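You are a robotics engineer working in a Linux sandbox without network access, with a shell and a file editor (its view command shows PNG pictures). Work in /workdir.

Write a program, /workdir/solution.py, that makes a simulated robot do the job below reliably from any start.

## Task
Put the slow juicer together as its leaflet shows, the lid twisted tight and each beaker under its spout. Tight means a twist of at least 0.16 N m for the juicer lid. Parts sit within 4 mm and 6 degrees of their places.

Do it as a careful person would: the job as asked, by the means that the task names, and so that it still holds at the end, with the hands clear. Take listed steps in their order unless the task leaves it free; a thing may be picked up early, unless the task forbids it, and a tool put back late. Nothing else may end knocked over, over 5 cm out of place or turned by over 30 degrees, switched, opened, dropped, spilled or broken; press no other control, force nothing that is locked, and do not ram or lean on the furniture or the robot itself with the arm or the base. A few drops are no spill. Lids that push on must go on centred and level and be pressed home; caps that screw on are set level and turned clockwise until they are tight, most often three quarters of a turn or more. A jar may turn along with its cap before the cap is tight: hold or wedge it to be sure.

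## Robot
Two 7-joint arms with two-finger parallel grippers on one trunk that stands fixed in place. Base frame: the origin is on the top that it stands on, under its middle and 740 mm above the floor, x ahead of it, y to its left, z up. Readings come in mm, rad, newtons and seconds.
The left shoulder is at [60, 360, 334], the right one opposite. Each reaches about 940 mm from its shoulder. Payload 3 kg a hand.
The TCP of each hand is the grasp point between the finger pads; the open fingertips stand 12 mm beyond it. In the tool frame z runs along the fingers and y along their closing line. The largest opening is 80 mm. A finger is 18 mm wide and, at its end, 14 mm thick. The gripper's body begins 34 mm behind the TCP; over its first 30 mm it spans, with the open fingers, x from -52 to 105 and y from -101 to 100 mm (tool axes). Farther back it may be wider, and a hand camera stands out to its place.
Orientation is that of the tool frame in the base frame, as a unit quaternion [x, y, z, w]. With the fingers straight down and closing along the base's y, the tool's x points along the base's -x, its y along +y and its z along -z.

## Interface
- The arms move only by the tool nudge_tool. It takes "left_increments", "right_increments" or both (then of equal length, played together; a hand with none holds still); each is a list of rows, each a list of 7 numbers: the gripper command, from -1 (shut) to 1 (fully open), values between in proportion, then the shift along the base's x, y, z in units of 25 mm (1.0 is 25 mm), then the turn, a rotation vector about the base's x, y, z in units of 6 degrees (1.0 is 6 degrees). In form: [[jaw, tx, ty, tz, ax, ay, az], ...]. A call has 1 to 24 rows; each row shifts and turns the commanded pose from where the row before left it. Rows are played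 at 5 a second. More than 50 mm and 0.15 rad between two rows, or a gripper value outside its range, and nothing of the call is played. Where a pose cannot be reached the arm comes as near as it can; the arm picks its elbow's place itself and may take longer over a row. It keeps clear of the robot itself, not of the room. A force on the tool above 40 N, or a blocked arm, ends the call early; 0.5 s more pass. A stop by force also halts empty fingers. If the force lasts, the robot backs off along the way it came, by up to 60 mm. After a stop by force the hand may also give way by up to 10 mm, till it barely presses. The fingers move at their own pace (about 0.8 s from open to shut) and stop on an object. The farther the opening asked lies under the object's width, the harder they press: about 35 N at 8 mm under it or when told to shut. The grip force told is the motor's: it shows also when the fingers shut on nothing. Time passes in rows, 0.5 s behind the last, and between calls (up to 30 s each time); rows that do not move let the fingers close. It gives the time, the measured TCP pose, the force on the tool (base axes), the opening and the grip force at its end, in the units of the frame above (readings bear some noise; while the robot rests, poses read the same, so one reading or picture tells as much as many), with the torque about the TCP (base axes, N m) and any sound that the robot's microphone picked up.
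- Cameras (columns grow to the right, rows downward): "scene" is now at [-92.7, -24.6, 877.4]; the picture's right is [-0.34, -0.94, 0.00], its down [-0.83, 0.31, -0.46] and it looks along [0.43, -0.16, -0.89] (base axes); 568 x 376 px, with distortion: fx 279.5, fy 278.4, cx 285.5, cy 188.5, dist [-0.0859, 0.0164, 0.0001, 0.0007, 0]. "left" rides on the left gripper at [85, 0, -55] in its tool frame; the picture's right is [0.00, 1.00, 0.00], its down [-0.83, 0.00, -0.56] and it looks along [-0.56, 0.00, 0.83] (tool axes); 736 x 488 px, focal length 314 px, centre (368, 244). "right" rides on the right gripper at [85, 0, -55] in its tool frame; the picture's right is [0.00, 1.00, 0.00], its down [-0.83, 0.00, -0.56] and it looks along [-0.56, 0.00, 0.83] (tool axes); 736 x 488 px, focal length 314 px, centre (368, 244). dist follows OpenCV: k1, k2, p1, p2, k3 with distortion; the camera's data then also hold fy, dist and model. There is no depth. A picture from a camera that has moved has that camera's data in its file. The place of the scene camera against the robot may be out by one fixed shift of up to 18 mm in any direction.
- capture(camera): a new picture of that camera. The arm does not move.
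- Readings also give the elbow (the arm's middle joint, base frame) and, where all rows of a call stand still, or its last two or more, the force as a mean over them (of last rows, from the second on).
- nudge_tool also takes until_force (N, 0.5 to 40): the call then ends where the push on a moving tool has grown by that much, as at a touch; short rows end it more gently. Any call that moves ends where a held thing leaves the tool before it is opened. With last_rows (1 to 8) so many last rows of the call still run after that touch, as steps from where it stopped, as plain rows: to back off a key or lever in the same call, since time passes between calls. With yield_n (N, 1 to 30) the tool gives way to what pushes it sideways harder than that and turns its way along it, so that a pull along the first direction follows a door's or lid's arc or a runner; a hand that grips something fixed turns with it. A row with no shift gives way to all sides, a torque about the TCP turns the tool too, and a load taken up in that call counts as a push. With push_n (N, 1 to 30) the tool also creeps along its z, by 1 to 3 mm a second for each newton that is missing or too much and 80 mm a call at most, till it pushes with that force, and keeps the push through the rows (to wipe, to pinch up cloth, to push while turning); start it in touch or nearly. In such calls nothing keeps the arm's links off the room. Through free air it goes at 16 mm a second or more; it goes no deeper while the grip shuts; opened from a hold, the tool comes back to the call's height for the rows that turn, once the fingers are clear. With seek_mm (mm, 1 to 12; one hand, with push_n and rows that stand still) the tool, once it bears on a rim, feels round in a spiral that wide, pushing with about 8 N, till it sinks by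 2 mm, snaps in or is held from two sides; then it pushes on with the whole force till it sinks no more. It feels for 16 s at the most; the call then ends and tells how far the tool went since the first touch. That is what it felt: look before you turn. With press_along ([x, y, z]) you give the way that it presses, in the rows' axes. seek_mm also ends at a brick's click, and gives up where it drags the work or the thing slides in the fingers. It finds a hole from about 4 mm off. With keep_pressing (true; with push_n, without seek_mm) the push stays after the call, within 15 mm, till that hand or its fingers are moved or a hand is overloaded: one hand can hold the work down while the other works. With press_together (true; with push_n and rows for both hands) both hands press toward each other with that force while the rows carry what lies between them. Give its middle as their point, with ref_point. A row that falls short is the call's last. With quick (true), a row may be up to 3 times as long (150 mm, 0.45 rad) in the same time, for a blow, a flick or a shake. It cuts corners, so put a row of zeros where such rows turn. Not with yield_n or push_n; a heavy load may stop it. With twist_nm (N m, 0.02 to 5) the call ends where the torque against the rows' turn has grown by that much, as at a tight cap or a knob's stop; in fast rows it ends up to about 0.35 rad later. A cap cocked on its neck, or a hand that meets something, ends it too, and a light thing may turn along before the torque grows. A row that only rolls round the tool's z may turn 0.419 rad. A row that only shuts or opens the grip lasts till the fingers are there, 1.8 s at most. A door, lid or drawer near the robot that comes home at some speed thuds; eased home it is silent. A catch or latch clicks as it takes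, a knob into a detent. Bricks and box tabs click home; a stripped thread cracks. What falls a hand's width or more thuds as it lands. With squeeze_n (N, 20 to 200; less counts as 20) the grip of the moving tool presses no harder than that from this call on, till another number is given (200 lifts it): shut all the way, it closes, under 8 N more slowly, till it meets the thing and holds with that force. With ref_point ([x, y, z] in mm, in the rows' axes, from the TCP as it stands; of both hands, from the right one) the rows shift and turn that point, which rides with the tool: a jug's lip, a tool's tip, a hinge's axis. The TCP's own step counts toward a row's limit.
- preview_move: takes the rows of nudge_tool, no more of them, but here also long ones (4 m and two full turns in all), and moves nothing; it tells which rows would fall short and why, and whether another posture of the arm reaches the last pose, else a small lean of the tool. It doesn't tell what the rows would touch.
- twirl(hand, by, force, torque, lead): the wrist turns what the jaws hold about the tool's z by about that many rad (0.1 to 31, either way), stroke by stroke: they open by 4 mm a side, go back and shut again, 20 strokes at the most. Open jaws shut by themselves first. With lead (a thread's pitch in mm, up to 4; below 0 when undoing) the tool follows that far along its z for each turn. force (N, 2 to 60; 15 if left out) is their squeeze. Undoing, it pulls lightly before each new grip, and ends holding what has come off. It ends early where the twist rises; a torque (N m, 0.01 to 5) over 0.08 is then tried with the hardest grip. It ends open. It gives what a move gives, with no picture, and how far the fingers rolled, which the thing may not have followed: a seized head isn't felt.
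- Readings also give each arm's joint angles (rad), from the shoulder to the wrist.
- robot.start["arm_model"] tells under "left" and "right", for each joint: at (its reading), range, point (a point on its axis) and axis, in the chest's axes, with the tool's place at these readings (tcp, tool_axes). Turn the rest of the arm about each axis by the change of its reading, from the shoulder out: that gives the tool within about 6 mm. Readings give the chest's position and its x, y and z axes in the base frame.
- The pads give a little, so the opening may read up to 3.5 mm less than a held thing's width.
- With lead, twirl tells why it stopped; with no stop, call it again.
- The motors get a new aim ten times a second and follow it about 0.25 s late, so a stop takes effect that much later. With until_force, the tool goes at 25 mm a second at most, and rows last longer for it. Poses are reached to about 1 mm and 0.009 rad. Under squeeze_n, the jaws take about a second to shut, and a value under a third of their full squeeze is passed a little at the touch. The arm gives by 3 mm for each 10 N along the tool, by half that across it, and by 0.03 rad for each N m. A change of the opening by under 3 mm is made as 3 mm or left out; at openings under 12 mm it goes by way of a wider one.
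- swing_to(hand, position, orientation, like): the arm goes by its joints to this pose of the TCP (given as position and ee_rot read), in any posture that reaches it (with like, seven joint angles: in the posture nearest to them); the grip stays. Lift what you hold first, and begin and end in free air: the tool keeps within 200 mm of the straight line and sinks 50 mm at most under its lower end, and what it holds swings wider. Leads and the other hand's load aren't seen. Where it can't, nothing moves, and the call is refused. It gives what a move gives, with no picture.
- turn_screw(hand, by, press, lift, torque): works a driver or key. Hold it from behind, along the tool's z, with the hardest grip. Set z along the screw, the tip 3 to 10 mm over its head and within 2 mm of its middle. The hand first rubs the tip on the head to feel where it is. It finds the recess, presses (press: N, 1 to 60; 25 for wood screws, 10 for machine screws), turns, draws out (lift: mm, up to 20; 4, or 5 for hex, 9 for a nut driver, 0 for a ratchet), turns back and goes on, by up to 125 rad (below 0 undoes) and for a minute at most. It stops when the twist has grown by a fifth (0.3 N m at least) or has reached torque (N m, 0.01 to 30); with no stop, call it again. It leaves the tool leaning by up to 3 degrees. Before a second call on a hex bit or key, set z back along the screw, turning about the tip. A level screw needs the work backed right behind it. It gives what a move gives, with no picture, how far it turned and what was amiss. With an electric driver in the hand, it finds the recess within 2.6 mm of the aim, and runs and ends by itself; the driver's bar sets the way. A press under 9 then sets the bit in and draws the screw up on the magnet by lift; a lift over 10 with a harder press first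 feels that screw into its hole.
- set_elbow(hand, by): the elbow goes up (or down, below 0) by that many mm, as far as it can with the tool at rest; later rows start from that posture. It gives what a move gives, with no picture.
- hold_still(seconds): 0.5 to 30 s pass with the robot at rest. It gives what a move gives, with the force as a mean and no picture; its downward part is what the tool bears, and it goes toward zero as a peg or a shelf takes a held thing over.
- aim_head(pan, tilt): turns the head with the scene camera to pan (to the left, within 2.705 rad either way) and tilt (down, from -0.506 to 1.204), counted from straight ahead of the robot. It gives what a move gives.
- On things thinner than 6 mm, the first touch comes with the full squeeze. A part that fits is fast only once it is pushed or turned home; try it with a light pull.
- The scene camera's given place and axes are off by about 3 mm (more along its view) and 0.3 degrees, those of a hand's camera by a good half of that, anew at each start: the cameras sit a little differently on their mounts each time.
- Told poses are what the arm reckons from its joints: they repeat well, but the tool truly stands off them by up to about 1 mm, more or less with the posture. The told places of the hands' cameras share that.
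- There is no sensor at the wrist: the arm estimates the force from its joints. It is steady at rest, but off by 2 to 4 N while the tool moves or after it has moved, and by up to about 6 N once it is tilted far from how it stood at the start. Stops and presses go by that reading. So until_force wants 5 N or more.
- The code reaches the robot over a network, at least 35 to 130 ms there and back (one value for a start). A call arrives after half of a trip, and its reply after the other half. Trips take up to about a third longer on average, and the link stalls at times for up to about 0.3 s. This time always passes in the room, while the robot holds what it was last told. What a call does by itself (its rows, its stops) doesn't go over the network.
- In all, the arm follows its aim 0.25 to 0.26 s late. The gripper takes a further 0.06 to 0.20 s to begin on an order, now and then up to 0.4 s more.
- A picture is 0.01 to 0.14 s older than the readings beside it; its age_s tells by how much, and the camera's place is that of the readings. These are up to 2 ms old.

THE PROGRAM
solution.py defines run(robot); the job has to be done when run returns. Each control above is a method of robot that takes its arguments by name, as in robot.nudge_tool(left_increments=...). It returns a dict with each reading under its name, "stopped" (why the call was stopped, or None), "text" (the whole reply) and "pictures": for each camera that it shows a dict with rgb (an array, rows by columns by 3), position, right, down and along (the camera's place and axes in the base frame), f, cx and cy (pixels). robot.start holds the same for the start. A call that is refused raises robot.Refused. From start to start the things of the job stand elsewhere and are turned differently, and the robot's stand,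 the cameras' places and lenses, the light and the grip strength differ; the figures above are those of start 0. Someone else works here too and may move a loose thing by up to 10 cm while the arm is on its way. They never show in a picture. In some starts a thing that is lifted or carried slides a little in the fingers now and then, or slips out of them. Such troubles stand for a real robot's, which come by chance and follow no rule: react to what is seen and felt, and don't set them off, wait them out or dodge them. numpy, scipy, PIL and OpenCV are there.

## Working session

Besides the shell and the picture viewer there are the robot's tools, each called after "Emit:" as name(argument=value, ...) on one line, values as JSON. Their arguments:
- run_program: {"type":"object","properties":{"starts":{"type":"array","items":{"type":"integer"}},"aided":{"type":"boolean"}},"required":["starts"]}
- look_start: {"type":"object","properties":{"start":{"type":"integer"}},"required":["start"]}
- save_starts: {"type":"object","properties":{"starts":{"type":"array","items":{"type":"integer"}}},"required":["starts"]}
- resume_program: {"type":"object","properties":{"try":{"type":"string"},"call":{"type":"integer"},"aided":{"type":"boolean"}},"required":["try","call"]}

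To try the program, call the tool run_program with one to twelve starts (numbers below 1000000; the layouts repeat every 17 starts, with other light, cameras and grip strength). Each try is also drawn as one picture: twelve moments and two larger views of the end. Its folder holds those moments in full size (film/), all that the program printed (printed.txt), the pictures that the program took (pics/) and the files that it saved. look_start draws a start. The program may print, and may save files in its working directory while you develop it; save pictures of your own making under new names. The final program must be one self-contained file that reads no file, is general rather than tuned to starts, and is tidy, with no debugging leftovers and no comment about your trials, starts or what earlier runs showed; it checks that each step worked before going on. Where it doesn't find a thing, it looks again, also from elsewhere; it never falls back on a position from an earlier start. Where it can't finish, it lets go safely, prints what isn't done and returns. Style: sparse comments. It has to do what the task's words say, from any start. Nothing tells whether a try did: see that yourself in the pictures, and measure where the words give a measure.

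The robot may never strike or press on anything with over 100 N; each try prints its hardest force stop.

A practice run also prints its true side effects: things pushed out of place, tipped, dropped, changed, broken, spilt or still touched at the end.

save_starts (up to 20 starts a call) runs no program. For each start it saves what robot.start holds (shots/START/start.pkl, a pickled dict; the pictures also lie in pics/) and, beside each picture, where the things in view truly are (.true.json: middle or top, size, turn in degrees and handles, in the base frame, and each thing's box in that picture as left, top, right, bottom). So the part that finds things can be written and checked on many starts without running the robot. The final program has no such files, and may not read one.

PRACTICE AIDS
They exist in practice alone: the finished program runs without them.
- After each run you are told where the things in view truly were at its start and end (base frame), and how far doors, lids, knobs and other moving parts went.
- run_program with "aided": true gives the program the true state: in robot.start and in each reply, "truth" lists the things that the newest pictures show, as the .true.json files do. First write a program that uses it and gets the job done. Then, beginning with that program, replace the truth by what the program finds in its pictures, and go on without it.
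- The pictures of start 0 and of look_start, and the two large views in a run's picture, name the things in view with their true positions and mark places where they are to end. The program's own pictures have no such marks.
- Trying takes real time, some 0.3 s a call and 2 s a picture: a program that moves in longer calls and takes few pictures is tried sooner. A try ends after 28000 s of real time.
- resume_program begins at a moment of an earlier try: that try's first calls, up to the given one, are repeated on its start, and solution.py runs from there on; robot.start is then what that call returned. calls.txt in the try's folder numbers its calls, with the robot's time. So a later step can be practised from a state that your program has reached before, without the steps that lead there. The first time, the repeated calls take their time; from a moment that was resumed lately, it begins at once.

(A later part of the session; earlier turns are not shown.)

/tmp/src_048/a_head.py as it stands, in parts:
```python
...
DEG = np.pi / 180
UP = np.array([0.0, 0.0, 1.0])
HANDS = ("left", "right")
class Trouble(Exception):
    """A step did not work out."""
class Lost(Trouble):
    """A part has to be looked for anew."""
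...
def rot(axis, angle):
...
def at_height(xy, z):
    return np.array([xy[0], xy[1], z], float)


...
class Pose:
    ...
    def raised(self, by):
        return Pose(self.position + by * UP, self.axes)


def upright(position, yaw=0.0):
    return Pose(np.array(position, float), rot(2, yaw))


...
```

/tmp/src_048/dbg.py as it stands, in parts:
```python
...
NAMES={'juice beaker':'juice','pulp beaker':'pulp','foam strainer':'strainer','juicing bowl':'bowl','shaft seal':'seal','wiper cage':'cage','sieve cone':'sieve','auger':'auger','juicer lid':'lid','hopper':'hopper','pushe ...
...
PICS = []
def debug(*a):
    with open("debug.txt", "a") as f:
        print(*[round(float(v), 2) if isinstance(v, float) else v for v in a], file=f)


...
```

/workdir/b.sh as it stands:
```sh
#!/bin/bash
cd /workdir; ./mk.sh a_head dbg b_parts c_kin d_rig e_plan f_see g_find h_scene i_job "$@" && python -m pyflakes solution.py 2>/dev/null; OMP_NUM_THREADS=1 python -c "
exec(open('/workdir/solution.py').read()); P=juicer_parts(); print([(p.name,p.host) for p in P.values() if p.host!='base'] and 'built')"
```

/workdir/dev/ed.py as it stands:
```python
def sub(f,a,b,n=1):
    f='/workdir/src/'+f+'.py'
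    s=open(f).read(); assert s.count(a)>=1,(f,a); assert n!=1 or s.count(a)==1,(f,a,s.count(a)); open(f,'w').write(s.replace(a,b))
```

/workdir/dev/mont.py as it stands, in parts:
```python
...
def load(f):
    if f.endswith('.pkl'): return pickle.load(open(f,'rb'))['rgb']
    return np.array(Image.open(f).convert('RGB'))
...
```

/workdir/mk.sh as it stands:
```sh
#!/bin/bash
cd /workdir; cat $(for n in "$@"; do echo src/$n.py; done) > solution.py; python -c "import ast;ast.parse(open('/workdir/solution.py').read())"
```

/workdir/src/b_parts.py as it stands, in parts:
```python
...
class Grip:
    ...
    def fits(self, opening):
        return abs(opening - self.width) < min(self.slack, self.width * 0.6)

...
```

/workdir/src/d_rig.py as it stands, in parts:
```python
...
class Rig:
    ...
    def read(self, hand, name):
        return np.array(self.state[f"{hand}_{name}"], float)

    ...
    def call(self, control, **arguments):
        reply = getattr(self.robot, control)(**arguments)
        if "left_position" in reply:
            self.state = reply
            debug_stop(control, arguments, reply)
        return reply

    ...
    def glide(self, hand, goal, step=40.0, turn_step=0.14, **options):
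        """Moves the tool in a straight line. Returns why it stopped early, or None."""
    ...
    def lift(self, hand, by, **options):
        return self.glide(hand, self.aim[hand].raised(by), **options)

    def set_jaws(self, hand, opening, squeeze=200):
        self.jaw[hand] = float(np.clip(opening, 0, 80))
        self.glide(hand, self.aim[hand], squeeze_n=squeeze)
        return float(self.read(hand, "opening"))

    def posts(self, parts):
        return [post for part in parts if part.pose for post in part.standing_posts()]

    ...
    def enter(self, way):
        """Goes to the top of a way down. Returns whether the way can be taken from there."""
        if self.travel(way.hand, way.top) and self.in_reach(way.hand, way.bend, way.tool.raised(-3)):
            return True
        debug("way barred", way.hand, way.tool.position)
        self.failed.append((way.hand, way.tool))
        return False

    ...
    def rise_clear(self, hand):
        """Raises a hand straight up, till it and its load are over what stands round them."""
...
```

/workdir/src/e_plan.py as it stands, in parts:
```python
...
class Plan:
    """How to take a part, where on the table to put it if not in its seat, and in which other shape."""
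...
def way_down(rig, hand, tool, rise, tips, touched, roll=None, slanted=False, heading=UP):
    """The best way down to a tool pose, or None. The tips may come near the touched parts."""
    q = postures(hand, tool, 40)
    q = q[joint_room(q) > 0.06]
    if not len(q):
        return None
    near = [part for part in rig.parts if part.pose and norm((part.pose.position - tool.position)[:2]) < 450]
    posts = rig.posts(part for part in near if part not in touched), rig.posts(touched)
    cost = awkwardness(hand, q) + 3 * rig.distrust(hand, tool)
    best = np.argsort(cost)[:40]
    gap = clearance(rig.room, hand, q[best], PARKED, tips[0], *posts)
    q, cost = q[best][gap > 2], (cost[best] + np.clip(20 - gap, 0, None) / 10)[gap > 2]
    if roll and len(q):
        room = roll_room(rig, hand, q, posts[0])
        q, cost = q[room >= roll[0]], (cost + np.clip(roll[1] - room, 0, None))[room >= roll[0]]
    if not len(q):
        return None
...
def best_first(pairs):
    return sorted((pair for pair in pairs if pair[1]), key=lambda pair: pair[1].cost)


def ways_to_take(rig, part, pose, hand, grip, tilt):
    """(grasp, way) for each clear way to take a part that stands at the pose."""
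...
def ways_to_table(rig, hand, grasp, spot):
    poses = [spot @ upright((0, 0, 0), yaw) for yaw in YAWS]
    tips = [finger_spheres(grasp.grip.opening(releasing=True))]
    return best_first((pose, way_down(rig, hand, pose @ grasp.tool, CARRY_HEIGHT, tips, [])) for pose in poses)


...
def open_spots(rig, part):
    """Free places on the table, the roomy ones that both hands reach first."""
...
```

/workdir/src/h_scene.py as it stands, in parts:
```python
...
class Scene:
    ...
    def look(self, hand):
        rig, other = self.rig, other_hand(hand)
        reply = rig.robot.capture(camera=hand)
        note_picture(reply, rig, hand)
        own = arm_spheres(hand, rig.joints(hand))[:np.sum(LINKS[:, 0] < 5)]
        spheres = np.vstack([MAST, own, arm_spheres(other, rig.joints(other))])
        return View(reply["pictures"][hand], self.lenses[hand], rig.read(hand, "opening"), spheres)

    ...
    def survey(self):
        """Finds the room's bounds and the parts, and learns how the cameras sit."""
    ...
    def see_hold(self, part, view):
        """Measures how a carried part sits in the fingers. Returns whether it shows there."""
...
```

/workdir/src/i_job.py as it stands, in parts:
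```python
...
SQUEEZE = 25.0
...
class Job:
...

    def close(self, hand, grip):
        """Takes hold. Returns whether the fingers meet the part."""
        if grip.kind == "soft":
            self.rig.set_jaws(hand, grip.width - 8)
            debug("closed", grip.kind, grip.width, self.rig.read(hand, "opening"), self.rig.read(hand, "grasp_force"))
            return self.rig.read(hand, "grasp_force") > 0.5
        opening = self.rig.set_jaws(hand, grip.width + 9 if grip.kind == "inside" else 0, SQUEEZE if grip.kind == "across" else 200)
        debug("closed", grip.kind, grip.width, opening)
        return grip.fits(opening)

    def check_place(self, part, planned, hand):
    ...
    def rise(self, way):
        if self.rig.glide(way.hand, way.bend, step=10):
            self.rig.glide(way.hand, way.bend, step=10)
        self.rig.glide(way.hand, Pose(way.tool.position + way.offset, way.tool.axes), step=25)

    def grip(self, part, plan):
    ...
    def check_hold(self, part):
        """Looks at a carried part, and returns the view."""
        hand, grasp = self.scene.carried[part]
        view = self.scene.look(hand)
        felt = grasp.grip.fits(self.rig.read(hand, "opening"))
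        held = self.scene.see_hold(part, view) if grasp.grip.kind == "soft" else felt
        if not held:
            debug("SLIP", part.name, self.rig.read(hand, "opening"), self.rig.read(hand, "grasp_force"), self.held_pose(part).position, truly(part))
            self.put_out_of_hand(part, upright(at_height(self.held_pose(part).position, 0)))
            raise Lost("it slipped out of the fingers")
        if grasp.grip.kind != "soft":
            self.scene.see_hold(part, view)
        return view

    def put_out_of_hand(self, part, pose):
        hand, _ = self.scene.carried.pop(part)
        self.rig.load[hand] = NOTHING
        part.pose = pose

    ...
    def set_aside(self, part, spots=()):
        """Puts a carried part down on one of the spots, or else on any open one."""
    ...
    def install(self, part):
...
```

```bash
cd /workdir && cat dev/t_mc.py src/x_drop.py src/x_topple.py; cat dev/final.py
```

```text
import sys; sys.argv=['x']+sys.argv[1:]; _a=sys.argv; _main=__name__; __name__='lib'
exec(open('/workdir/dev/t_plan.py').read()); __name__=_main
np.set_printoptions(precision=0,suppress=True,linewidth=200)
def scenario(s,name,seed,shape=1):
    rig,parts=setup(s); base=parts['base']; part=parts[name]; R_=np.random.default_rng(seed*1000+s)
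    for n,p in list(parts.items())[1:]:
        if n==name: break
        p.pose=base.pose@upright(p.seat)
    a,b=part.pose.position,base.pose.point(part.seat); part.pose=None
    part.shapes=[replace(part)]+[toppled(part,*h) for h in part.fallen]; sh=part.shapes; part.assume(sh[shape]); part.shapes=sh
    posts=rig.posts(parts.values())+list(ROBOT_FEET)
    body=[(r,h) for bd in juicer_parts()[name].bodies if bd.centred for r,h in bd.section if r>0]
    pts=part.lying.point(np.vstack([circle(r,h,8)[:,:3] for r,h in body]))
    def gap(P):
        q=P.point(pts); return min(post_gap(q,np.zeros(len(q)),posts),rig.room.gap(q,np.zeros(len(q)))+8)
    while True:
        P=upright((a+R_.random()*(b-a)+R_.normal(0,60,3))*(1,1,0),R_.random()*7)
        if gap(P)>0 and P.position[0]>0: break
    for k in range(int(R_.exponential(30))):
        Q=P@upright((0,2,0))
        if gap(Q)<0 or Q.position[0]<0: break
        P=Q
    part.pose=P; return rig,parts,part,gap(P)
if __name__=='__main__':
    for name in _a[1].split(','):
        shape=-1 if name[-1]=='!' else 1; name=name.rstrip('!')
        res=[]; t=time.time()
        for s in range(17):
            for seed in range(int(_a[2])):
                rig,parts,part,g=scenario(s,name,seed,shape); pl=plan_raising(rig,part,part.shapes)
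                res.append('-' if not pl else 'm' if pl.shape.lying is part.lying else str(part.shapes.index(pl.shape)))
        print(name,''.join(res),res.count('-'),'/',len(res),'%.1fs each'%((time.time()-t)/len(res)),flush=True)


def run(robot):
    job = Job(robot); rig, scene = job.rig, job.scene
    scene.survey()
    rig.park('left'); rig.park('right')
    for d in (0.05, 0.1, 0.15, 0.2, 0.3, 0.5, 0.8):
        for s in (1, -1):
            t = rig.state['time']; q = rig.joints('right'); rig.swing('right', q, q + s * d * np.eye(7)[0]); debug('SWING', d, rig.state['time'] - t)
    R = np.random.default_rng(int(rig.state['time'] * 100))
    parts = list(job.parts.values())[1:]
    for part in parts:
      for again in range(3):
        try:
            takes = best_first(p for tilt in (0, 15, -15) for hand in HANDS for p in ways_to_take(rig, part, part.pose, hand, part.grips[0], tilt * DEG)[:1])
            if not takes: break
            grasp, take = takes[0]; hand = take.hand
            job.grip(part, Plan(grasp, take)); job.rise(take)
            start = rig.aim[hand]; d = (job.base.pose.point(part.seat) - start.position) * (1, 1, 0)
            rows = rig.rows(hand, start, Pose(start.position + d, start.axes), 15)
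            k = R.integers(0, 3)
            o = grasp.grip.opening(releasing=True) / 40 - 1
            rows = [r if i < k else [o] + r[1:] for i, r in enumerate(rows)]
            rig.call('nudge_tool', **{f'{hand}_increments': rows[:k + 3]})
            rig.aim[hand] = rig.pose(hand); rig.jaw[hand] = grasp.grip.opening(releasing=True)
            rig.call('hold_still', seconds=2.5)
            job.put_out_of_hand(part, None)
            T = [t for c in (hand, 'scene') for t in robot.capture(camera=c)['truth'] if NAMES.get(t['name']) == part.name]
            debug('DROP', part.name, k, len(rows), T and (T[0]['centre'], T[0]['tilt']))
            if T: part.pose = upright((*T[0]['centre'][:2], 0), T[0]['yaw'] * DEG)
            if not T or T[0]['tilt'] > 3: break
            if part.name == 'bowl': part.pose.position = part.pose.point([0, -7.7, 0])
        except (Trouble, Failure) as e:
            debug('harness', part.name, repr(e))
            if part in scene.carried: rig.set_jaws(scene.carried[part][0], 40); job.put_out_of_hand(part, None)
            for hand in HANDS: rig.rise_clear(hand)
            if not part.pose: break


def topple(job, part, sign):
    rig, scene = job.rig, job.scene
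    for _ in range(3):
        takes = best_first(p for tilt in (-15, -30, 0) for hand in HANDS for p in ways_to_take(rig, part, part.pose, hand, part.grips[0], tilt * DEG)[:1])
        grasp, take = takes[0]
        try:
            job.grip(part, Plan(grasp, take)); break
        except Trouble:
            pass
    job.rise(take)
    hand = take.hand
    spots = open_spots(rig, part)[:8]
    for spot in spots[sign % 4:] + spots:
        ways = ways_to_table(rig, hand, grasp, Pose(spot))
        if ways: break
    there, way = ways[len(ways) // 4]
    rig.enter(way)
    rig.glide(hand, way.tool.raised(30), step=20)
    tool = rig.aim[hand]
    rig.glide(hand, Pose(tool.position, tool.axes @ rot(1, 70 * DEG)))
    rig.glide(hand, rig.aim[hand].raised(-30), step=8, until_force=6)
    rig.lift(hand, 4)
    rig.set_jaws(hand, 80)
    rig.call('hold_still', seconds=0.5)
    job.put_out_of_hand(part, upright(spot))
    rig.lift(hand, 150)
    debug('TOPPLED', part.name, len(PICS))


_install = Job.install


def install(job, part):
    if part.resting:
        try:
            topple(job, part, int(job.rig.state['time']))
        except Exception as e:
            debug('harness', part.name, repr(e))
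    _install(job, part)


Job.install = install
import sys,re,numpy as np
for run in sys.argv[1:]:
    L=open(f'/workdir/runs/{run}/debug.txt').read().splitlines()
    tw=[l.split() for l in L if l.startswith('twist')]
    out=[]
    for l in L:
        if l.startswith('PLACE'):
            m=re.search(r"array\(\[(.*?)\]",l)
            if m: out.append('%s %.1f'%(l.split()[1][:4],np.linalg.norm([float(x) for x in m[1].split(',')])))
    print(run,' '.join(out),'| twist',' '.join(f'{float(t[1]):.0f}:{t[2]}' for t in tw[2:3]+tw[-3:]))
    for l in L:
        if re.match('TROUBLE|STOP|SLIP|refused|swing|no route|way barred|stopped',l): print('    ',l[:170])
```

```bash
cd /workdir && python - <<'E'
exec(open('/workdir/dev/ed.py').read())
sub('e_plan', """    posts = rig.posts(part for part in near if part not in touched), rig.posts(touched)
""", """    posts = rig.posts(part for part in near if part not in touched), rig.posts(part for part in touched if not part.on_side)
""")
E
./b.sh; export OMP_NUM_THREADS=1; (python dev/t_mc.py 'pulp,sieve,auger' 3 > /tmp/mc1.txt 2>&1 &) ; python dev/t_mc.py 'hopper,juice,pusher' 3 > /tmp/mc2.txt 2>&1; sleep 5; cat /tmp/mc1.txt /tmp/mc2.txt
```

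```text
built
pulp m0000m-m000mmmm-0-00-0m000m00-0000m0000-m00mm00-000 7 / 51 0.7s each
sieve -0mmmmm0m00000m00000mm0-000m00-mm-0-00m00-000--0000 8 / 51 0.7s each
hopper 0m0m0mm0-0000mm00000mmm00-0000mm00m000m0000m00000m0 2 / 51 0.6s each
juice 0mm0-m-00m000-m--mm0-0mmm000-0mm0-0-0m--000--0mm0-0 14 / 51 0.6s each
pusher 000m000-0-0m0000000mmmmm00000mmmmm0m000-0000000m00m 3 / 51 0.9s each
```

Emit:
run_program(starts=[36,37,38,39,40,41], aided=true)

```text
start 36: the program ran to its end; ended at 1044 s after 793 calls; force stops 0; side effects: none; picture: runs/055_start36/film.png
truly, at the start (base frame, mm): juicer base middle [459.0, -40.0, 67.0], turned 6.0 degrees; juice beaker middle [415.0, 419.0, 38.0], turned -35.0 degrees; foam strainer middle [373.0, 517.0, 12.0], turned -100.0 degrees; pulp beaker middle [263.0, 415.0, 40.0], turned 73.0 degrees; shaft seal middle [233.0, -9.0, 5.0], turned -20.0 degrees; wiper cage middle [95.0, 192.0, 29.0], turned 27.0 degrees; pusher middle [336.0, -419.0, 41.0], turned 116.0 degrees; sieve cone middle [229.0, -293.0, 35.0], turned -88.0 degrees; auger middle [185.0, -159.0, 37.0], turned 167.0 degrees; juicing bowl middle [413.0, 199.0, 25.0], turned -111.0 degrees; hopper middle [458.0, -464.0, 18.0], turned -12.0 degrees; juicer lid middle [517.0, -274.0, 46.0], turned 125.0 degrees; juicer leaflet middle [636.0, 285.0, 133.0], turned -90.0 degrees
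truly, at the end (base frame, mm): juicer base middle [459.0, -40.0, 67.0], turned 6.0 degrees; juice beaker middle [561.0, -29.0, 45.0], turned -159.0 degrees; foam strainer middle [561.0, -28.0, 79.0], turned 116.0 degrees; pulp beaker middle [359.0, -51.0, 47.0], turned -70.0 degrees; shaft seal middle [458.0, -40.0, 109.0], turned 64.0 degrees; wiper cage middle [457.0, -42.0, 133.0], turned 6.0 degrees; pusher middle [459.0, -40.0, 231.0], turned -16.0 degrees; sieve cone middle [458.0, -41.0, 139.0], turned -38.0 degrees; auger middle [459.0, -39.0, 151.0], turned -175.0 degrees; juicing bowl middle [457.0, -32.0, 125.0], turned 5.0 degrees; hopper middle [459.0, -40.0, 234.0], turned 56.0 degrees; juicer lid middle [458.0, -40.0, 186.0], turned 130.0 degrees
juice: it slipped out of the fingers
juice: it slipped out of the fingers
pusher: it slid in the fingers
the juicer is assembled

start 37: the program ran to its end; ended at 959 s after 705 calls; force stops 0; side effects: none; picture: runs/055_start37/film.png
truly, at the start (base frame, mm): juicer base middle [220.0, -98.0, 67.0], turned 175.0 degrees; juice beaker middle [133.0, 184.0, 38.0], turned -74.0 degrees; foam strainer middle [221.0, 432.0, 12.0], turned 141.0 degrees; pulp beaker middle [352.0, 330.0, 40.0], turned 91.0 degrees; shaft seal middle [182.0, 73.0, 5.0], turned 82.0 degrees; wiper cage middle [287.0, 230.0, 29.0], turned -90.0 degrees; pusher middle [384.0, -299.0, 41.0], turned -43.0 degrees; sieve cone middle [491.0, -486.0, 35.0], turned 59.0 degrees; auger middle [195.0, -393.0, 37.0], turned -59.0 degrees; juicing bowl middle [437.0, 167.0, 25.0], turned -87.0 degrees; hopper middle [314.0, -484.0, 18.0], turned 147.0 degrees; juicer lid middle [566.0, -187.0, 46.0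], turned -130.0 degrees; juicer leaflet middle [629.0, 173.0, 133.0], turned -91.0 degrees
truly, at the end (base frame, mm): juicer base middle [220.0, -98.0, 67.0], turned 175.0 degrees; juice beaker middle [119.0, -88.0, 45.0], turned -49.0 degrees; foam strainer middle [121.0, -89.0, 79.0], turned -54.0 degrees; pulp beaker middle [321.0, -108.0, 47.0], turned -170.0 degrees; wiper cage middle [221.0, -100.0, 133.0], turned 175.0 degrees; pusher middle [220.0, -99.0, 231.0], turned 56.0 degrees; sieve cone middle [220.0, -101.0, 139.0], turned 128.0 degrees; auger middle [220.0, -98.0, 151.0], turned -126.0 degrees; juicing bowl middle [220.0, -107.0, 125.0], turned 173.0 degrees; hopper middle [220.0, -99.0, 234.0], turned -120.0 degrees; juicer lid middle [221.0, -99.0, 186.0], turned -151.0 degrees
the juicer is assembled

start 38: the program ran to its end; ended at 971 s after 817 calls; force stops 0; side effects: none; picture: runs/055_start38/film.png
truly, at the start (base frame, mm): juicer base middle [409.0, -72.0, 67.0], turned -97.0 degrees; juice beaker middle [462.0, 340.0, 38.0], turned 77.0 degrees; foam strainer middle [310.0, 442.0, 12.0], turned 172.0 degrees; pulp beaker middle [378.0, 330.0, 40.0], turned -90.0 degrees; shaft seal middle [272.0, 352.0, 5.0], turned -11.0 degrees; wiper cage middle [187.0, 203.0, 29.0], turned 67.0 degrees; pusher middle [302.0, -318.0, 41.0], turned 175.0 degrees; sieve cone middle [216.0, -100.0, 35.0], turned 64.0 degrees; auger middle [301.0, -399.0, 37.0], turned -106.0 degrees; juicing bowl middle [393.0, 207.0, 25.0], turned 176.0 degrees; hopper middle [474.0, -546.0, 18.0], turned -109.0 degrees; juicer lid middle [430.0, -332.0, 46.0], turned 106.0 degrees; juicer leaflet middle [636.0, 185.0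, 133.0], turned -90.0 degrees
truly, at the end (base frame, mm): juicer base middle [409.0, -72.0, 67.0], turned -97.0 degrees; juice beaker middle [396.0, -172.0, 45.0], turned 160.0 degrees; foam strainer middle [396.0, -173.0, 79.0], turned 75.0 degrees; pulp beaker middle [423.0, 29.0, 47.0], turned 68.0 degrees; shaft seal middle [408.0, -72.0, 109.0], turned -162.0 degrees; wiper cage middle [410.0, -72.0, 133.0], turned -95.0 degrees; pusher middle [409.0, -71.0, 231.0], turned -72.0 degrees; sieve cone middle [408.0, -70.0, 139.0], turned 40.0 degrees; auger middle [409.0, -72.0, 151.0], turned -157.0 degrees; juicing bowl middle [417.0, -72.0, 125.0], turned -99.0 degrees; hopper middle [409.0, -70.0, 234.0], turned 5.0 degrees; juicer lid middle [409.0, -71.0, 186.0], turned 22.0 degrees
seal: the arm found no way to its seat
seal: it slipped out of the fingers
the juicer is assembled

start 39: the program ran to its end; ended at 891 s after 679 calls; force stops 0; side effects: none; picture: runs/055_start39/film.png
truly, at the start (base frame, mm): juicer base middle [209.0, 66.0, 67.0], turned 92.0 degrees; juice beaker middle [445.0, 549.0, 38.0], turned 173.0 degrees; foam strainer middle [443.0, 188.0, 12.0], turned 83.0 degrees; pulp beaker middle [256.0, 574.0, 40.0], turned 10.0 degrees; shaft seal middle [527.0, -16.0, 5.0], turned 169.0 degrees; wiper cage middle [220.0, 322.0, 29.0], turned -96.0 degrees; pusher middle [518.0, -246.0, 41.0], turned -9.0 degrees; sieve cone middle [334.0, -194.0, 35.0], turned -108.0 degrees; auger middle [625.0, 29.0, 37.0], turned 108.0 degrees; juicing bowl middle [432.0, 367.0, 25.0], turned -86.0 degrees; hopper middle [356.0, -384.0, 18.0], turned -98.0 degrees; juicer lid middle [402.0, 54.0, 46.0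], turned -170.0 degrees; juicer leaflet middle [624.0, 312.0, 133.0], turned -90.0 degrees
truly, at the end (base frame, mm): juicer base middle [209.0, 66.0, 67.0], turned 92.0 degrees; juice beaker middle [205.0, 169.0, 45.0], turned -108.0 degrees; foam strainer middle [205.0, 168.0, 79.0], turned -50.0 degrees; pulp beaker middle [213.0, -36.0, 47.0], turned -124.0 degrees; shaft seal middle [208.0, 67.0, 109.0], turned -65.0 degrees; wiper cage middle [207.0, 67.0, 133.0], turned -87.0 degrees; pusher middle [208.0, 65.0, 231.0], turned 38.0 degrees; sieve cone middle [207.0, 67.0, 139.0], turned 60.0 degrees; auger middle [209.0, 66.0, 151.0], turned 91.0 degrees; juicing bowl middle [200.0, 66.0, 125.0], turned 92.0 degrees; hopper middle [208.0, 66.0, 234.0], turned 91.0 degrees; juicer lid middle [208.0, 66.0, 186.0], turned 101.0 degrees
the juicer is assembled

start 40: the program ran to its end; ended at 1018 s after 792 calls; force stops 0; side effects: none; picture: runs/055_start40/film.png
truly, at the start (base frame, mm): juicer base middle [373.0, -220.0, 67.0], turned 6.0 degrees; juice beaker middle [437.0, 345.0, 38.0], turned -5.0 degrees; foam strainer middle [307.0, 211.0, 12.0], turned -123.0 degrees; pulp beaker middle [282.0, 328.0, 40.0], turned 109.0 degrees; shaft seal middle [96.0, 233.0, 5.0], turned 3.0 degrees; wiper cage middle [238.0, 43.0, 29.0], turned -75.0 degrees; pusher middle [202.0, -652.0, 41.0], turned -73.0 degrees; sieve cone middle [300.0, -443.0, 35.0], turned 22.0 degrees; juicing bowl middle [444.0, 82.0, 25.0], turned -95.0 degrees; hopper middle [417.0, -587.0, 18.0], turned 150.0 degrees; juicer lid middle [503.0, -446.0, 46.0], turned -1.0 degrees; juicer leaflet middle [636.0, 85.0, 133.0], turned -90.0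 degrees
truly, at the end (base frame, mm): juicer base middle [373.0, -220.0, 67.0], turned 6.0 degrees; juice beaker middle [475.0, -208.0, 45.0], turned -118.0 degrees; foam strainer middle [476.0, -208.0, 79.0], turned -101.0 degrees; pulp beaker middle [272.0, -231.0, 47.0], turned 146.0 degrees; shaft seal middle [373.0, -220.0, 109.0], turned 21.0 degrees; wiper cage middle [372.0, -219.0, 133.0], turned 5.0 degrees; pusher middle [372.0, -220.0, 231.0], turned 39.0 degrees; sieve cone middle [372.0, -219.0, 139.0], turned -2.0 degrees; auger middle [373.0, -220.0, 151.0], turned -175.0 degrees; juicing bowl middle [371.0, -212.0, 125.0], turned 5.0 degrees; hopper middle [372.0, -219.0, 234.0], turned -158.0 degrees; juicer lid middle [372.0, -220.0, 186.0], turned -55.0 degrees
seal: it has been moved
the juicer is assembled

start 41: the program ran to its end; ended at 906 s after 666 calls; force stops 0; side effects: none; picture: runs/055_start41/film.png
truly, at the start (base frame, mm): juicer base middle [351.0, -156.0, 67.0], turned -92.0 degrees; juice beaker middle [465.0, 317.0, 38.0], turned 160.0 degrees; foam strainer middle [212.0, 38.0, 12.0], turned 175.0 degrees; pulp beaker middle [312.0, 317.0, 40.0], turned 153.0 degrees; shaft seal middle [208.0, -79.0, 5.0], turned 8.0 degrees; wiper cage middle [135.0, 160.0, 29.0], turned -1.0 degrees; pusher middle [145.0, -255.0, 41.0], turned -129.0 degrees; auger middle [365.0, -459.0, 37.0], turned -130.0 degrees; juicing bowl middle [416.0, 129.0, 25.0], turned 3.0 degrees; hopper middle [444.0, -562.0, 18.0], turned -99.0 degrees; juicer lid middle [539.0, -276.0, 46.0], turned 102.0 degrees; juicer leaflet middle [636.0, 85.0, 133.0], turned -90.0 degrees
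truly, at the end (base frame, mm): juicer base middle [351.0, -156.0, 67.0], turned -92.0 degrees; juice beaker middle [348.0, -258.0, 45.0], turned -97.0 degrees; foam strainer middle [348.0, -257.0, 79.0], turned 8.0 degrees; pulp beaker middle [354.0, -55.0, 47.0], turned -105.0 degrees; shaft seal middle [350.0, -156.0, 109.0], turned -115.0 degrees; wiper cage middle [349.0, -156.0, 133.0], turned -92.0 degrees; pusher middle [351.0, -155.0, 231.0], turned -146.0 degrees; sieve cone middle [350.0, -156.0, 139.0], turned 98.0 degrees; auger middle [350.0, -156.0, 151.0], turned -95.0 degrees; juicing bowl middle [358.0, -155.0, 125.0], turned -94.0 degrees; hopper middle [350.0, -155.0, 234.0], turned -83.0 degrees; juicer lid middle [350.0, -155.0, 186.0], turned 24.0 degrees
the juicer is assembled
```

```bash
cd /workdir && python dev/final.py 055_start36 055_start37 055_start38 055_start39 055_start40 055_start41; grep -n -B12 -A14 "SLIP" runs/055_start36/debug.txt | cut -c1-200 | head -120
```

```text
055_start36 juic 1.5 pulp 0.6 stra 1.5 bowl 0.6 seal 1.5 cage 1.0 siev 1.0 auge 1.0 lid 1.0 hopp 0.0 push 0.0 | twist 60:0.03 180:0.25 188:0.18 196:0.77
     STOP nudge_tool {} [[-1.0, 0.0, 0.0, 0.36, 0.0, 0.0, 0.0]] stopped in row 5 (left hand): the held thing left the tool; the commanded pose is now the measured one 119.0
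     SLIP juice 0.0 24.2 [415.2 419.9 138.8] ('truly', array([-102.6,  453.5,   -7. ]), -47.0)
     TROUBLE juice it slipped out of the fingers
     STOP nudge_tool {} [[-1.0, 0.0, 0.0, 0.9500001625284673, 0.0, 0.0, 0.0]] stopped in row 4 (left hand): the held thing left the tool; the commanded pose is now the measure
     SLIP juice 38.2 0.0 [411.4 411.4 139.6] ('truly', array([-84.9, 478.8,  -5. ]), -50.0)
     TROUBLE juice it slipped out of the fingers
     STOP nudge_tool {} [[-1.0, 0.0, 0.0, -0.9500001541784406, 0.0, 0.0, 0.0]] stopped in row 1 (left hand): the held thing left the tool; the commanded pose is now the measur
     TROUBLE pusher it slid in the fingers
055_start37 juic 1.3 pulp 1.3 stra 2.6 bowl 1.0 seal 1.1 cage 0.0 siev 0.0 auge 0.0 lid 1.0 hopp 2.0 push 1.0 | twist 60:-0.08 180:0.14 188:0.14 196:0.69
055_start38 juic 1.4 pulp 1.6 stra 0.6 bowl 1.0 seal 1.5 cage 1.4 siev 2.2 auge 0.0 lid 1.0 hopp 2.0 push 1.0 | twist 60:-0.02 180:0.31 188:0.42 196:0.17
     TROUBLE seal the arm found no way to its seat
     SLIP seal 41.0 0.2 [409.2 -71.7 185.3] ('truly', array([-226.7,    8.4, -103.5]), -134.0)
     TROUBLE seal it slipped out of the fingers
055_start39 juic 1.2 pulp 1.4 stra 0.4 bowl 0.4 seal 0.5 cage 0.0 siev 0.0 auge 0.0 lid 1.0 hopp 1.0 push 1.4 | twist 60:0.14 180:0.14 188:0.44 196:0.53
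     stopped on the way down [ 1.3 -1.   4. ]
055_start40 juic 1.5 pulp 0.6 stra 2.1 bowl 0.9 seal 0.5 cage 0.0 siev 0.0 auge 0.0 lid 1.0 hopp 1.0 push 1.0 | twist 60:0.13 180:0.37 188:0.93 196:0.6
     TROUBLE seal it has been moved
055_start41 juic 0.6 pulp 1.1 stra 1.1 bowl 0.8 seal 0.5 cage 0.0 siev 1.0 auge 1.0 lid 1.4 hopp 1.4 push 1.0 | twist 60:0.14 180:0.39 188:0.66 196:0.53
17-  14 calibrated base err [0.4 0.3 0. ] yaw 0.33 4 [-0.5  0.1 -1.4 -0.1 -0.2 -0.1]
18-  15 spot base err [1.4 0.9 0. ] yaw 0.38 0.88
19-  16 spot base err [ 0.9 -0.3  0. ] yaw 0.13 0.83
20-  17 spot base err [ 1.5 -0.6  0. ] yaw 0.18 0.83
21-  18 spot base err [2.2 0.3 0. ] yaw 0.42 0.84
22-  18 calibrated base err [1.4 0.1 0. ] yaw 0.26 4 [-0.4 -0.4  0.2 -0.1  0.1 -0.1]
23-PLAN juice left 0 0.0 0.62 [  0.   0. 140.] None 98.6
24-  19 spot juice err [0.3 0.  0. ] 0.55
25-  20 spot juice err [ 0.4  0.5 -0. ] 0.61
26-  21 stands juice err [ 0.3  0.9 -0. ] 0.56
27-closed across 58.5 58.8
28-STOP nudge_tool {} [[-1.0, 0.0, 0.0, 0.36, 0.0, 0.0, 0.0]] stopped in row 5 (left hand): the held thing left the tool; the commanded pose is now the measured one 119.0
29:SLIP juice 0.0 24.2 [415.2 419.9 138.8] ('truly', array([-102.6,  453.5,   -7. ]), -47.0)
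30-TROUBLE juice it slipped out of the fingers
31-offer juice 180.0 [408.  410.7   0. ] 0.0 0.26
32-offer juice None [410.5 411.2  -0. ] -0.0 0.36
33-  24 found juice err [-0.5  0.2 -0. ] False
34-PLAN juice left 0 0.0 0.79 [  0.   0. 140.] None 126.7
35-  25 spot juice err [-0.5  0.6 -0. ] 0.55
36-  26 spot juice err [-0.2  0.9 -0. ] 0.62
37-  27 stands juice err [-0.3  0.8 -0. ] 0.57
38-closed across 58.5 57.6
39-STOP nudge_tool {} [[-1.0, 0.0, 0.0, 0.9500001625284673, 0.0, 0.0, 0.0]] stopped in row 4 (left hand): the held thing left the tool; the commanded pose is now the measured one 150.4
40:SLIP juice 38.2 0.0 [411.4 411.4 139.6] ('truly', array([-84.9, 478.8,  -5. ]), -50.0)
41-TROUBLE juice it slipped out of the fingers
42-offer juice 180.0 [428.3 436.5  -0. ] 0.0 0.28
43-offer juice None [424.7 436.   -0. ] -0.0 0.34
44-  30 found juice err [-0.3  0.  -0. ] False
45-PLAN juice left 0 0.0 0.44 [  0.   0. 140.] None 156.0
46-  31 spot juice err [ 0.4  0.3 -0. ] 0.54
47-  32 spot juice err [ 0.6  0.7 -0. ] 0.61
48-  33 stands juice err [ 0.5  0.6 -0. ] 0.56
49-closed across 58.5 57.0
50-  34 hold juice err [ 0.1  0.7 -0.5] 0.41 [ 0.2  0.  -0.1]
51-  35 hold juice err [ 0.3 -0.1 -0.2] 0.5 [-0.5 -0.3 -0. ]
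52-  35 stays base err [1.3 0.1 0. ] yaw 0.25 0.81 0.26 True
53-  36 hold juice err [ 0.4 -1.   0.3] 0.65 [ 0.2  0.1 -0.3]
54-base hardly shows
```

```bash
cd /workdir && grep -n -B22 -A14 "SLIP" runs/055_start38/debug.txt | cut -c1-220 | head -80
```

```text
72-  44 stays base err [ 0.1  0.4 -0. ] yaw -0.32 0.56 0.35 True
73-  45 hold bowl err [-0.2  0.6 -0.6] yaw -0.28 0.43 [ 0.2 -0.3  0.4]
74-  45 stays base err [ 0.1  0.4 -0. ] yaw -0.31 0.6 0.06 True
75-lowered bowl [ 0.4 -0.5 -0.8] [-1.6 -0.6  1.5] True
76-  46 stays base err [ 0.1  0.4 -0. ] yaw -0.27 0.53 0.1 True
77-  46 seated bowl err [-0.6 -0.4 -0. ] yaw -0.68 0.51
78-PLACE bowl [-0.1 -0.3 -0. ] 0.0 -0.41 off ('truly', array([-1. ,  0.2,  0. ]), 0.0)
79-PLAN seal right 0 0.0 1.32 [  0.   0. 140.] None 415.2
80-  47 spot seal err [-0.   0.7 -0.5] 0.95
81-  48 spot seal err [ 0.5  0.5 -0.5] 0.91
82-  49 stands seal err [ 0.9  0.2 -0.5] 0.78
83-closed soft 49.4 41.4 2.4
84-  50 hold seal err [ 0.3  0.  -0.8] 0.63 [-0.8  0.3 -1.2]
85-  51 hold seal err [ -39.7 -229.4  175.3] tilt 180 lean 6.25 0.14 [-3.4 -5.7 -8.9]
86-  51 hold seal err [ -38.3 -228.9  184.9] tilt 180 lean 36.56 0.41 [-2.  -5.2  0.6]
87-  51 stays base err [ 0.1  0.7 -0. ] yaw -0.35 0.57 0.53 True
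88-  52 hold seal err [ -38.9 -228.   157.4] tilt 180 lean 8.54 0.42 [-3.  -4.8 -6.3]
89-  52 stays base err [ 0.2  0.7 -0. ] yaw -0.3 0.37 0.25 True
90-lowered seal [ 0.8 -0.1 12.3] [1.1 0.1 2. ] True
91-TROUBLE seal the arm found no way to its seat
92-  53 hold seal err [ -36.7 -226.6  170.5] tilt 180 lean 3.96 0.05 [ -0.9  -2.9 -14.3]
93-  53 hold seal err [ -36.7 -226.6  170.5] tilt 180 lean 3.96 0.05 [ -0.9  -2.9 -14.3]
94:SLIP seal 41.0 0.2 [409.2 -71.7 185.3] ('truly', array([-226.7,    8.4, -103.5]), -134.0)
95-TROUBLE seal it slipped out of the fingers
96-  54 seated seal err [ -35.4 -223.    98.6] tilt 180 0.34
97-  54 seated seal err [ -34.  -222.9   99.1] tilt 180 lean 7.01 0.42
98-  55 seated seal err [ -35.6 -223.1   99.1] tilt 180 0.31
99-  55 seated seal err [ -35.6 -222.4  100.8] tilt 180 lean 6.98 0.39
100-offer seal None [445.6 152.3  -0. ] 0.0 0.89
101-  57 found seal err [ 0.6  0.3 -0.5] tilt 180 False
102-PLAN seal left 0 0.0 0.72 [  0.   0. 140.] None 488.9
103-  58 spot seal err [ 0.8 -0.5 -0.5] tilt 180 0.91
104-  59 spot seal err [ 1.2 -0.5 -0.5] tilt 180 0.91
105-  60 stands seal err [ 1.2 -0.8 -0.5] tilt 180 0.79
106-closed soft 49.4 39.9 3.2
107-  61 hold seal err [ 0.7 -1.1 -0.2] tilt 180 0.53 [ 0.8 -1.  -0.4]
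108-  62 hold seal err [ 1.1 -0.5 -0.7] tilt 180 0.54 [ 0.7 -1.3 -0.5]
```

```bash
cd /workdir && for r in 36 37 38 39; do grep twist runs/055_start$r/debug.txt | awk '{printf "%s:%s(%s) ", $2,$3,$4}'; echo; done; cat > /tmp/g.py <<'E'
import pickle,glob,re,numpy as np
for run in sorted(glob.glob('/workdir/runs/0[45]*_start*')):
    try: L=open(run+'/debug.txt').read().splitlines()
    except: continue
    looks=[]
    try:
        with open(run+'/looks.pkl','rb') as f:
            while True:
                try: looks.append(pickle.load(f))
                except EOFError: break
    except: continue
    out=[]
    for l in L:
        if l.startswith('closed soft'): out.append('|C'+l.split()[-1])
        m=re.match(r'\s+(\d+) hold seal',l)
        if m:
            k=looks[int(m[1])-1]; h=k['hand']; out.append('%.1f'%k['state'][h+'_grasp_force'])
        if l.startswith('SLIP seal'): out.append('SLIP')
    if out: print(run[-11:],' '.join(out))
E
python /tmp/g.py
```

```text
20.0:0.06(2.8) 40.0:0.0(2.3) 60.0:0.03(1.8) 80.0:0.11(1.5) 100.0:0.09(1.1) 120.0:-0.04(0.5) 140.0:0.05(-0.0) 148.0:0.08(-0.0) 156.0:0.1(-0.2) 164.0:0.18(-0.4) 172.0:0.26(-0.5) 180.0:0.25(-0.7) 188.0:0.18(-1.2) 196.0:0.77(-1.9) 
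20.0:-0.32(2.7) 40.0:0.07(2.2) 60.0:-0.08(1.8) 80.0:-0.09(1.3) 100.0:-0.13(0.9) 120.0:-0.12(0.4) 140.0:-0.16(0.0) 148.0:-0.22(-0.2) 156.0:0.01(-0.4) 164.0:0.04(-0.5) 172.0:0.22(-0.6) 180.0:0.14(-0.8) 188.0:0.14(-1.3) 196.0:0.69(-1.6) 
20.0:0.09(2.9) 40.0:-0.03(2.3) 60.0:-0.02(1.9) 80.0:-0.05(1.4) 100.0:0.04(0.9) 120.0:-0.06(0.6) 140.0:0.01(0.1) 148.0:0.08(-0.2) 156.0:0.16(-0.4) 164.0:0.31(-0.5) 172.0:0.13(-0.7) 180.0:0.31(-0.9) 188.0:0.42(-0.9) 196.0:0.17(-1.1) 
20.0:0.09(2.69) 40.0:0.0(2.19) 60.0:0.14(1.69) 80.0:0.15(1.29) 100.0:-0.01(0.99) 120.0:-0.06(0.59) 140.0:0.13(0.19) 148.0:0.15(-0.01) 156.0:0.15(-0.21) 164.0:0.21(-0.41) 172.0:0.15(-0.61) 180.0:0.14(-0.61) 188.0:0.44(-0.61) 196.0:0.53(-0.81) 
041_start11 22.8 22.8 23.4 |C2.0 1.9 2.1 2.1 SLIP
041_start16 |C2.1 1.9 2.0 1.8
041_start20 |C2.2 2.3 2.5 2.3
041_start21 25.9 25.1 |C2.6 3.2 3.2 2.9
041_start22 |C2.6 2.9 2.8 2.9
041_start23 22.4 23.6 |C2.5 2.1 2.7 2.5
041_start24 |C3.0 2.6 3.0 3.3
041_start26 |C2.7 2.1 2.4 1.9
041_start27 |C2.4 2.5 1.7 2.0
041_start28 25.3 24.8 |C2.3 2.6 2.1 2.4
042_start16 |C2.0 2.1 2.0 2.0
/044_start0 26.1 25.4 |C2.2 3.0 2.6 2.3
/046_start5 |C2.9 3.2 3.0 2.6
/046_start9 |C2.3 2.5 2.1 2.0
047_start12 |C2.0 2.6 2.4 2.2
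/047_start5 |C2.9 2.5 2.7 2.5
/047_start9 |C2.9 2.1 2.1 2.7
048_start30 |C2.8 2.5 2.7 2.4
048_start31 |C2.9 3.1 2.7 2.4
048_start32 |C2.6 2.7 2.3 1.9
048_start33 |C2.4 2.8 2.3 2.5
048_start35 |C3.0 2.4 2.3 2.5
/053_start0 |C1.7
053_start15 |C2.0
/053_start5 |C2.1
/053_start7 |C1.9
/053_start9 |C1.9
/054_start1 |C1.6 |C3.1 |C3.7
054_start15 |C3.0 |C2.7
/054_start5 |C2.2 |C3.0 |C2.7
/054_start9 |C2.3 |C2.0 |C3.0
055_start36 |C2.7 2.3 1.7 2.1
055_start37 |C2.9 2.8 2.2 2.4
055_start38 |C2.4 1.9 0.0 0.0 0.1 0.2 0.2 SLIP |C3.2 3.0 3.5 2.7
055_start39 |C2.9 2.7 3.3 2.7
055_start40 32.1 30.8 |C2.9 1.9 1.3 1.3
055_start41 |C3.0 2.5 2.5 2.5
```

```bash
cd /workdir && cat > /tmp/g.py <<'E'
import pickle,glob,re,numpy as np
for run in sorted(glob.glob('/workdir/runs/0[45]*_start*')):
    try: L=open(run+'/debug.txt').read().splitlines()
    except: continue
    looks=[]
    try:
        with open(run+'/looks.pkl','rb') as f:
            while True:
                try: looks.append(pickle.load(f))
                except EOFError: break
    except: continue
    idx=[i for i,l in enumerate(L) if l.startswith('twist')]
    if not idx: continue
    n=[int(m[1]) for l in L[:idx[0]] if (m:=re.match(r'\s+(\d+) hold lid',l))][-1]
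    def yaw(k,name):
        return next((t['yaw'] for t in looks[k]['truth'] or [] if t['name']==name),np.nan)
    try: d=(yaw(n-1,'juicer lid')-yaw(n,'juicer lid'))%360
    except: continue
    tw=[l.split() for l in L if l.startswith('twist')]
    v=np.array([float(t[2]) for t in tw]); off=np.median(v[:6])
    print(run[-11:],'rolled',tw[-1][1],'lid',d,'rel',(yaw(n,'juicer lid')-yaw(n,'juicing bowl'))%360,'bowl',yaw(n-1,'juicing bowl')-yaw(n,'juicing bowl'),' '.join('%.2f'%x for x in v[-9:]-off))
E
python /tmp/g.py; python - <<'E'
import pickle
f=open('/workdir/runs/055_start38/looks.pkl','rb'); L=[]
while True:
    try: L.append(pickle.load(f))
    except EOFError: break
print([t for t in L[-1]['truth'] if 'lid' in t['name']])
E
```

```text
042_start16 rolled 212.0 lid nan rel nan bowl nan -0.09 -0.04 0.11 0.14 0.16 0.37 0.28 0.16 0.52
/044_start0 rolled 204.0 lid 182.0 rel 227.0 bowl 1.0 -0.06 -0.26 -0.15 0.03 0.15 0.14 0.21 0.37 0.38
/046_start5 rolled 196.0 lid 181.0 rel 10.0 bowl 2.0 -0.12 -0.03 0.00 0.01 -0.01 0.13 0.20 0.46 0.62
047_start12 rolled 196.0 lid 181.0 rel 192.0 bowl 1.0 0.12 0.02 -0.02 -0.00 0.12 0.20 0.20 0.73 0.56
/047_start9 rolled 204.0 lid 182.0 rel 73.0 bowl 2.0 -0.09 0.05 -0.06 -0.11 0.19 0.18 0.42 0.12 0.56
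048_start30 rolled 196.0 lid 182.0 rel 343.0 bowl 1.0 0.03 0.09 -0.07 -0.04 0.12 0.09 0.22 0.28 0.80
048_start31 rolled 196.0 lid 181.0 rel 122.0 bowl 2.0 0.04 -0.12 -0.17 -0.14 0.10 0.22 0.20 0.57 0.68
048_start32 rolled 196.0 lid 182.0 rel 285.0 bowl 2.0 0.02 -0.07 -0.01 0.07 0.10 0.23 0.26 0.63 0.51
048_start33 rolled 196.0 lid 182.0 rel 77.0 bowl 2.0 0.02 -0.09 -0.06 0.00 0.07 0.25 0.20 0.68 0.58
048_start35 rolled 196.0 lid 182.0 rel 27.0 bowl 2.0 -0.09 0.09 0.09 -0.11 0.19 0.24 0.28 0.48 0.10
055_start36 rolled 196.0 lid 182.0 rel 125.0 bowl 2.0 -0.08 0.01 0.04 0.06 0.14 0.22 0.21 0.14 0.72
055_start37 rolled 196.0 lid 182.0 rel 35.0 bowl 1.0 -0.01 -0.06 -0.12 0.11 0.14 0.33 0.24 0.24 0.79
055_start38 rolled 196.0 lid 182.0 rel 121.0 bowl 2.0 -0.03 0.04 0.11 0.18 0.34 0.15 0.34 0.45 0.20
055_start39 rolled 196.0 lid 182.0 rel 9.0 bowl 1.0 -0.10 0.09 0.10 0.10 0.16 0.10 0.10 0.40 0.49
055_start40 rolled 196.0 lid 182.0 rel 300.0 bowl 1.0 -0.07 -0.04 -0.08 -0.01 0.10 0.20 0.26 0.82 0.48
055_start41 rolled 196.0 lid 182.0 rel 118.0 bowl 2.0 0.03 -0.04 0.00 0.00 0.16 0.23 0.28 0.55 0.42
[{'name': 'juicer lid', 'centre': [409.0, -71.0, 186.0], 'size': [124.0, 124.0, 92.0], 'yaw': 22.0, 'tilt': 0, 'foot_top_z': [140.0, 232.0]}]
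```

```bash
cd /workdir && grep -n -B8 -A8 "SLIP seal" runs/041_start11/debug.txt | cut -c1-200; python - <<'E'
exec(open('/workdir/dev/ed.py').read())
sub('i_job', '''    def close(self, hand, grip):
        """Takes hold. Returns whether the fingers meet the part."""
        if grip.kind == "soft":
            self.rig.set_jaws(hand, grip.width - 8)
            debug("closed", grip.kind, grip.width, self.rig.read(hand, "opening"), self.rig.read(hand, "grasp_force"))
            return self.rig.read(hand, "grasp_force") > 0.5
        opening = self.rig.set_jaws(hand, grip.width + 9 if grip.kind == "inside" else 0, SQUEEZE if grip.kind == "across" else 200)
        debug("closed", grip.kind, grip.width, opening)
        return grip.fits(opening)
''', '''    def feels(self, hand, grip):
        """Whether the fingers are on a part."""
        if grip.kind == "soft":
            return self.rig.read(hand, "grasp_force") > 0.6
        return grip.fits(self.rig.read(hand, "opening"))

    def close(self, hand, grip):
        """Takes hold. Returns whether the fingers meet the part."""
        opening = {"soft": grip.width - 8, "inside": grip.width + 9}.get(grip.kind, 0)
        self.rig.set_jaws(hand, opening, SQUEEZE if grip.kind == "across" else 200)
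        debug("closed", grip.kind, grip.width, self.rig.read(hand, "opening"), self.rig.read(hand, "grasp_force"))
        return self.feels(hand, grip)
''')
sub('i_job', '''        felt = grasp.grip.fits(self.rig.read(hand, "opening"))
        held = self.scene.see_hold(part, view) if grasp.grip.kind == "soft" else felt
        if not held:
''', '''        if not self.feels(hand, grasp.grip):
''')
sub('i_job', '''        if grasp.grip.kind != "soft":
            self.scene.see_hold(part, view)
        return view
''', '''        self.scene.see_hold(part, view)
        return view
''')
E
```

```text
95-PLAN seal left 0 0.0 0.86 [  0.   0. 140.] None 334.7
96-  54 spot seal err [-0.  -0.9 -0.5] 0.94
97-  55 spot seal err [ 0.4 -0.8 -0.5] 0.93
98-  56 stands seal err [ 0.4 -0.4 -0.5] 0.81
99-closed soft 49.4 41.7 2.0
100-  57 hold seal err [ 0.2 -0.8 -0.7] 0.63 [-0.4 -0.1 -0.4]
101-  58 hold seal err [-3.   0.6 71.7] tilt 11 0.1 [-2.   0.9 -4.7]
102-  58 hold seal err [-3.2 18.5 67. ] tilt 11 lean 36.34 0.04 [-2.1 18.8 -9.3]
103:SLIP seal 41.7 2.1 [ 269.  -146.3  184.8] ('truly', array([-1. , -0.1,  4.5]), -119.0)
104-TROUBLE seal it slipped out of the fingers
105-  59 seated seal err [ 0.3 -1.2 -0.5] 0.86
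106-PLACE seal [0.4 0.9 0. ] 0.0 0.0 off ('truly', array([1. , 0.1, 0.5]), -120.0)
107-PLAN cage right 0 0.0 1.11 [  0.   0. 140.] None 368.7
108-  60 spot cage err [ 0.1  1.3 -0. ] yaw 0.16 0.73
109-  61 spot cage err [ 0.4  1.2 -0. ] yaw 0.17 0.77
110-  62 stands cage err [ 0.2  1.1 -0. ] yaw 0.17 0.73
111-closed inside 70.5 69.4
```

```bash
cd /workdir && ls runs/055_start38 | head; grep -n capture runs/055_start38/calls.txt | head -3; ls runs/055_start38/pics | head -5; cat runs/055_start38/pics/$(ls runs/055_start38/pics | grep json | sed -n 5p); grep -rn "capture" src/x_*.py | head
```

```text
calls.txt
debug.txt
film
film.png
looks.pkl
pics
printed.txt
solution.py
3:3 4.2 s capture
5:5 5.7 s capture
8:8 8.6 s capture
000_left.json
000_left.png
000_right.json
000_right.png
000_scene.json
{"position": [390.4, 329.3, 500.5], "right": [-0.0037, 1.0, 0.0034], "down": [0.9994, 0.0037, 0.0348], "along": [0.0348, 0.0035, -0.9994], "f": 314.2, "cx": 368.0, "cy": 244.0, "age_s": 0.1}src/x_drop.py:28:            T = [t for c in (hand, 'scene') for t in robot.capture(camera=c)['truth'] if NAMES.get(t['name']) == part.name]
src/x_lib.py:5:    r = rig.robot.capture(camera=c)
src/x_mech.py:5:    r = rig.robot.capture(camera=c)
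src/x_survey.py:10:        r = robot.capture(camera=c); p = dict(r['pictures'][c]); p['truth'] = r.get('truth'); p['hand'] = c; p['state'] = {k: v for k, v in rig.state.items() if k.startswith(c)}
src/x_t.py:8:        t = [t for t in robot.capture(camera=hand)['truth'] if 'cage' in t['name']][0]
```

```bash
cd /workdir && python - <<'E'
exec(open('/workdir/dev/ed.py').read())
sub('h_scene', 'reply = rig.robot.capture(camera=hand)', 'reply = rig.call("capture", camera=hand)')
E
cat > src/x_topple.py <<'E'


def topple(job, part, R):
    rig, scene = job.rig, job.scene
    for _ in range(3):
        takes = best_first(p for tilt in (-15, 0) for hand in HANDS for p in ways_to_take(rig, part, part.pose, hand, part.grips[0], tilt * DEG)[:1])
        grasp, take = takes[0]
        try:
            job.grip(part, Plan(grasp, take)); break
        except Trouble:
            pass
    job.rise(take)
    hand = take.hand
    spots = open_spots(rig, part)[:8]
    for spot in spots[R.integers(3):] + spots:
        ways = ways_to_table(rig, hand, grasp, Pose(spot))
        if ways: break
    there, way = ways[R.integers(len(ways)) // 2]
    rig.enter(way)
    tool = rig.aim[hand]
    angle = {'strainer': 115, 'hopper': R.choice([75, 115]), 'sieve': R.choice([60, 100])}.get(part.name, 75)
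    rig.glide(hand, Pose(at_height(tool.position, 130), tool.axes @ rot(1, angle * DEG)), until_force=10)
    rig.glide(hand, rig.aim[hand].raised(-80), step=8, until_force=6)
    rig.lift(hand, 8)
    tool = rig.aim[hand]
    rig.set_jaws(hand, 0 if grasp.grip.kind == 'inside' else 80)
    if grasp.grip.kind == 'inside':
        rig.glide(hand, Pose(tool.position - 50 * tool.axes[:, 2] + 30 * UP, tool.axes))
    rig.call('hold_still', seconds=1.5)
    job.put_out_of_hand(part, upright(spot))
    rig.lift(hand, 150)
    r = rig.robot.capture(camera='scene')
    debug('TOPPLED', part.name, len(PICS), angle, 'left_opening' in r, [(t['centre'], t['tilt']) for t in r['truth'] if NAMES.get(t['name']) == part.name])


_move = Job.move
DONE = set()
WANT = ('strainer', 'sieve', 'hopper')


def move(job, part, tolerance):
    if part.name in WANT and part.name not in DONE:
        DONE.add(part.name)
        try:
            topple(job, part, np.random.default_rng(int(job.rig.state['time'] * 10)))
        except Exception as e:
            debug('harness', part.name, repr(e))
        if part not in job.scene.carried:
            raise Lost('toppled by the harness')
        raise Trouble('harness')
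    return _move(job, part, tolerance)


Job.move = move


def run(robot):
    job = Job(robot)
    job.scene.survey()
    for name in WANT:
        part = job.parts[name]
        _finish = job.seat
        def seat(p):
            job.set_aside(p); raise KeyError
        job.seat = seat
        try:
            job.install(part)
        except KeyError:
            debug('RECOVERED', name, job.rig.state['time'])
        except (Failure, Trouble) as e:
            debug('FAILED', name, e)
            for hand in HANDS: job.rig.rise_clear(hand)
E
./b.sh x_topple
```

```text
built
```

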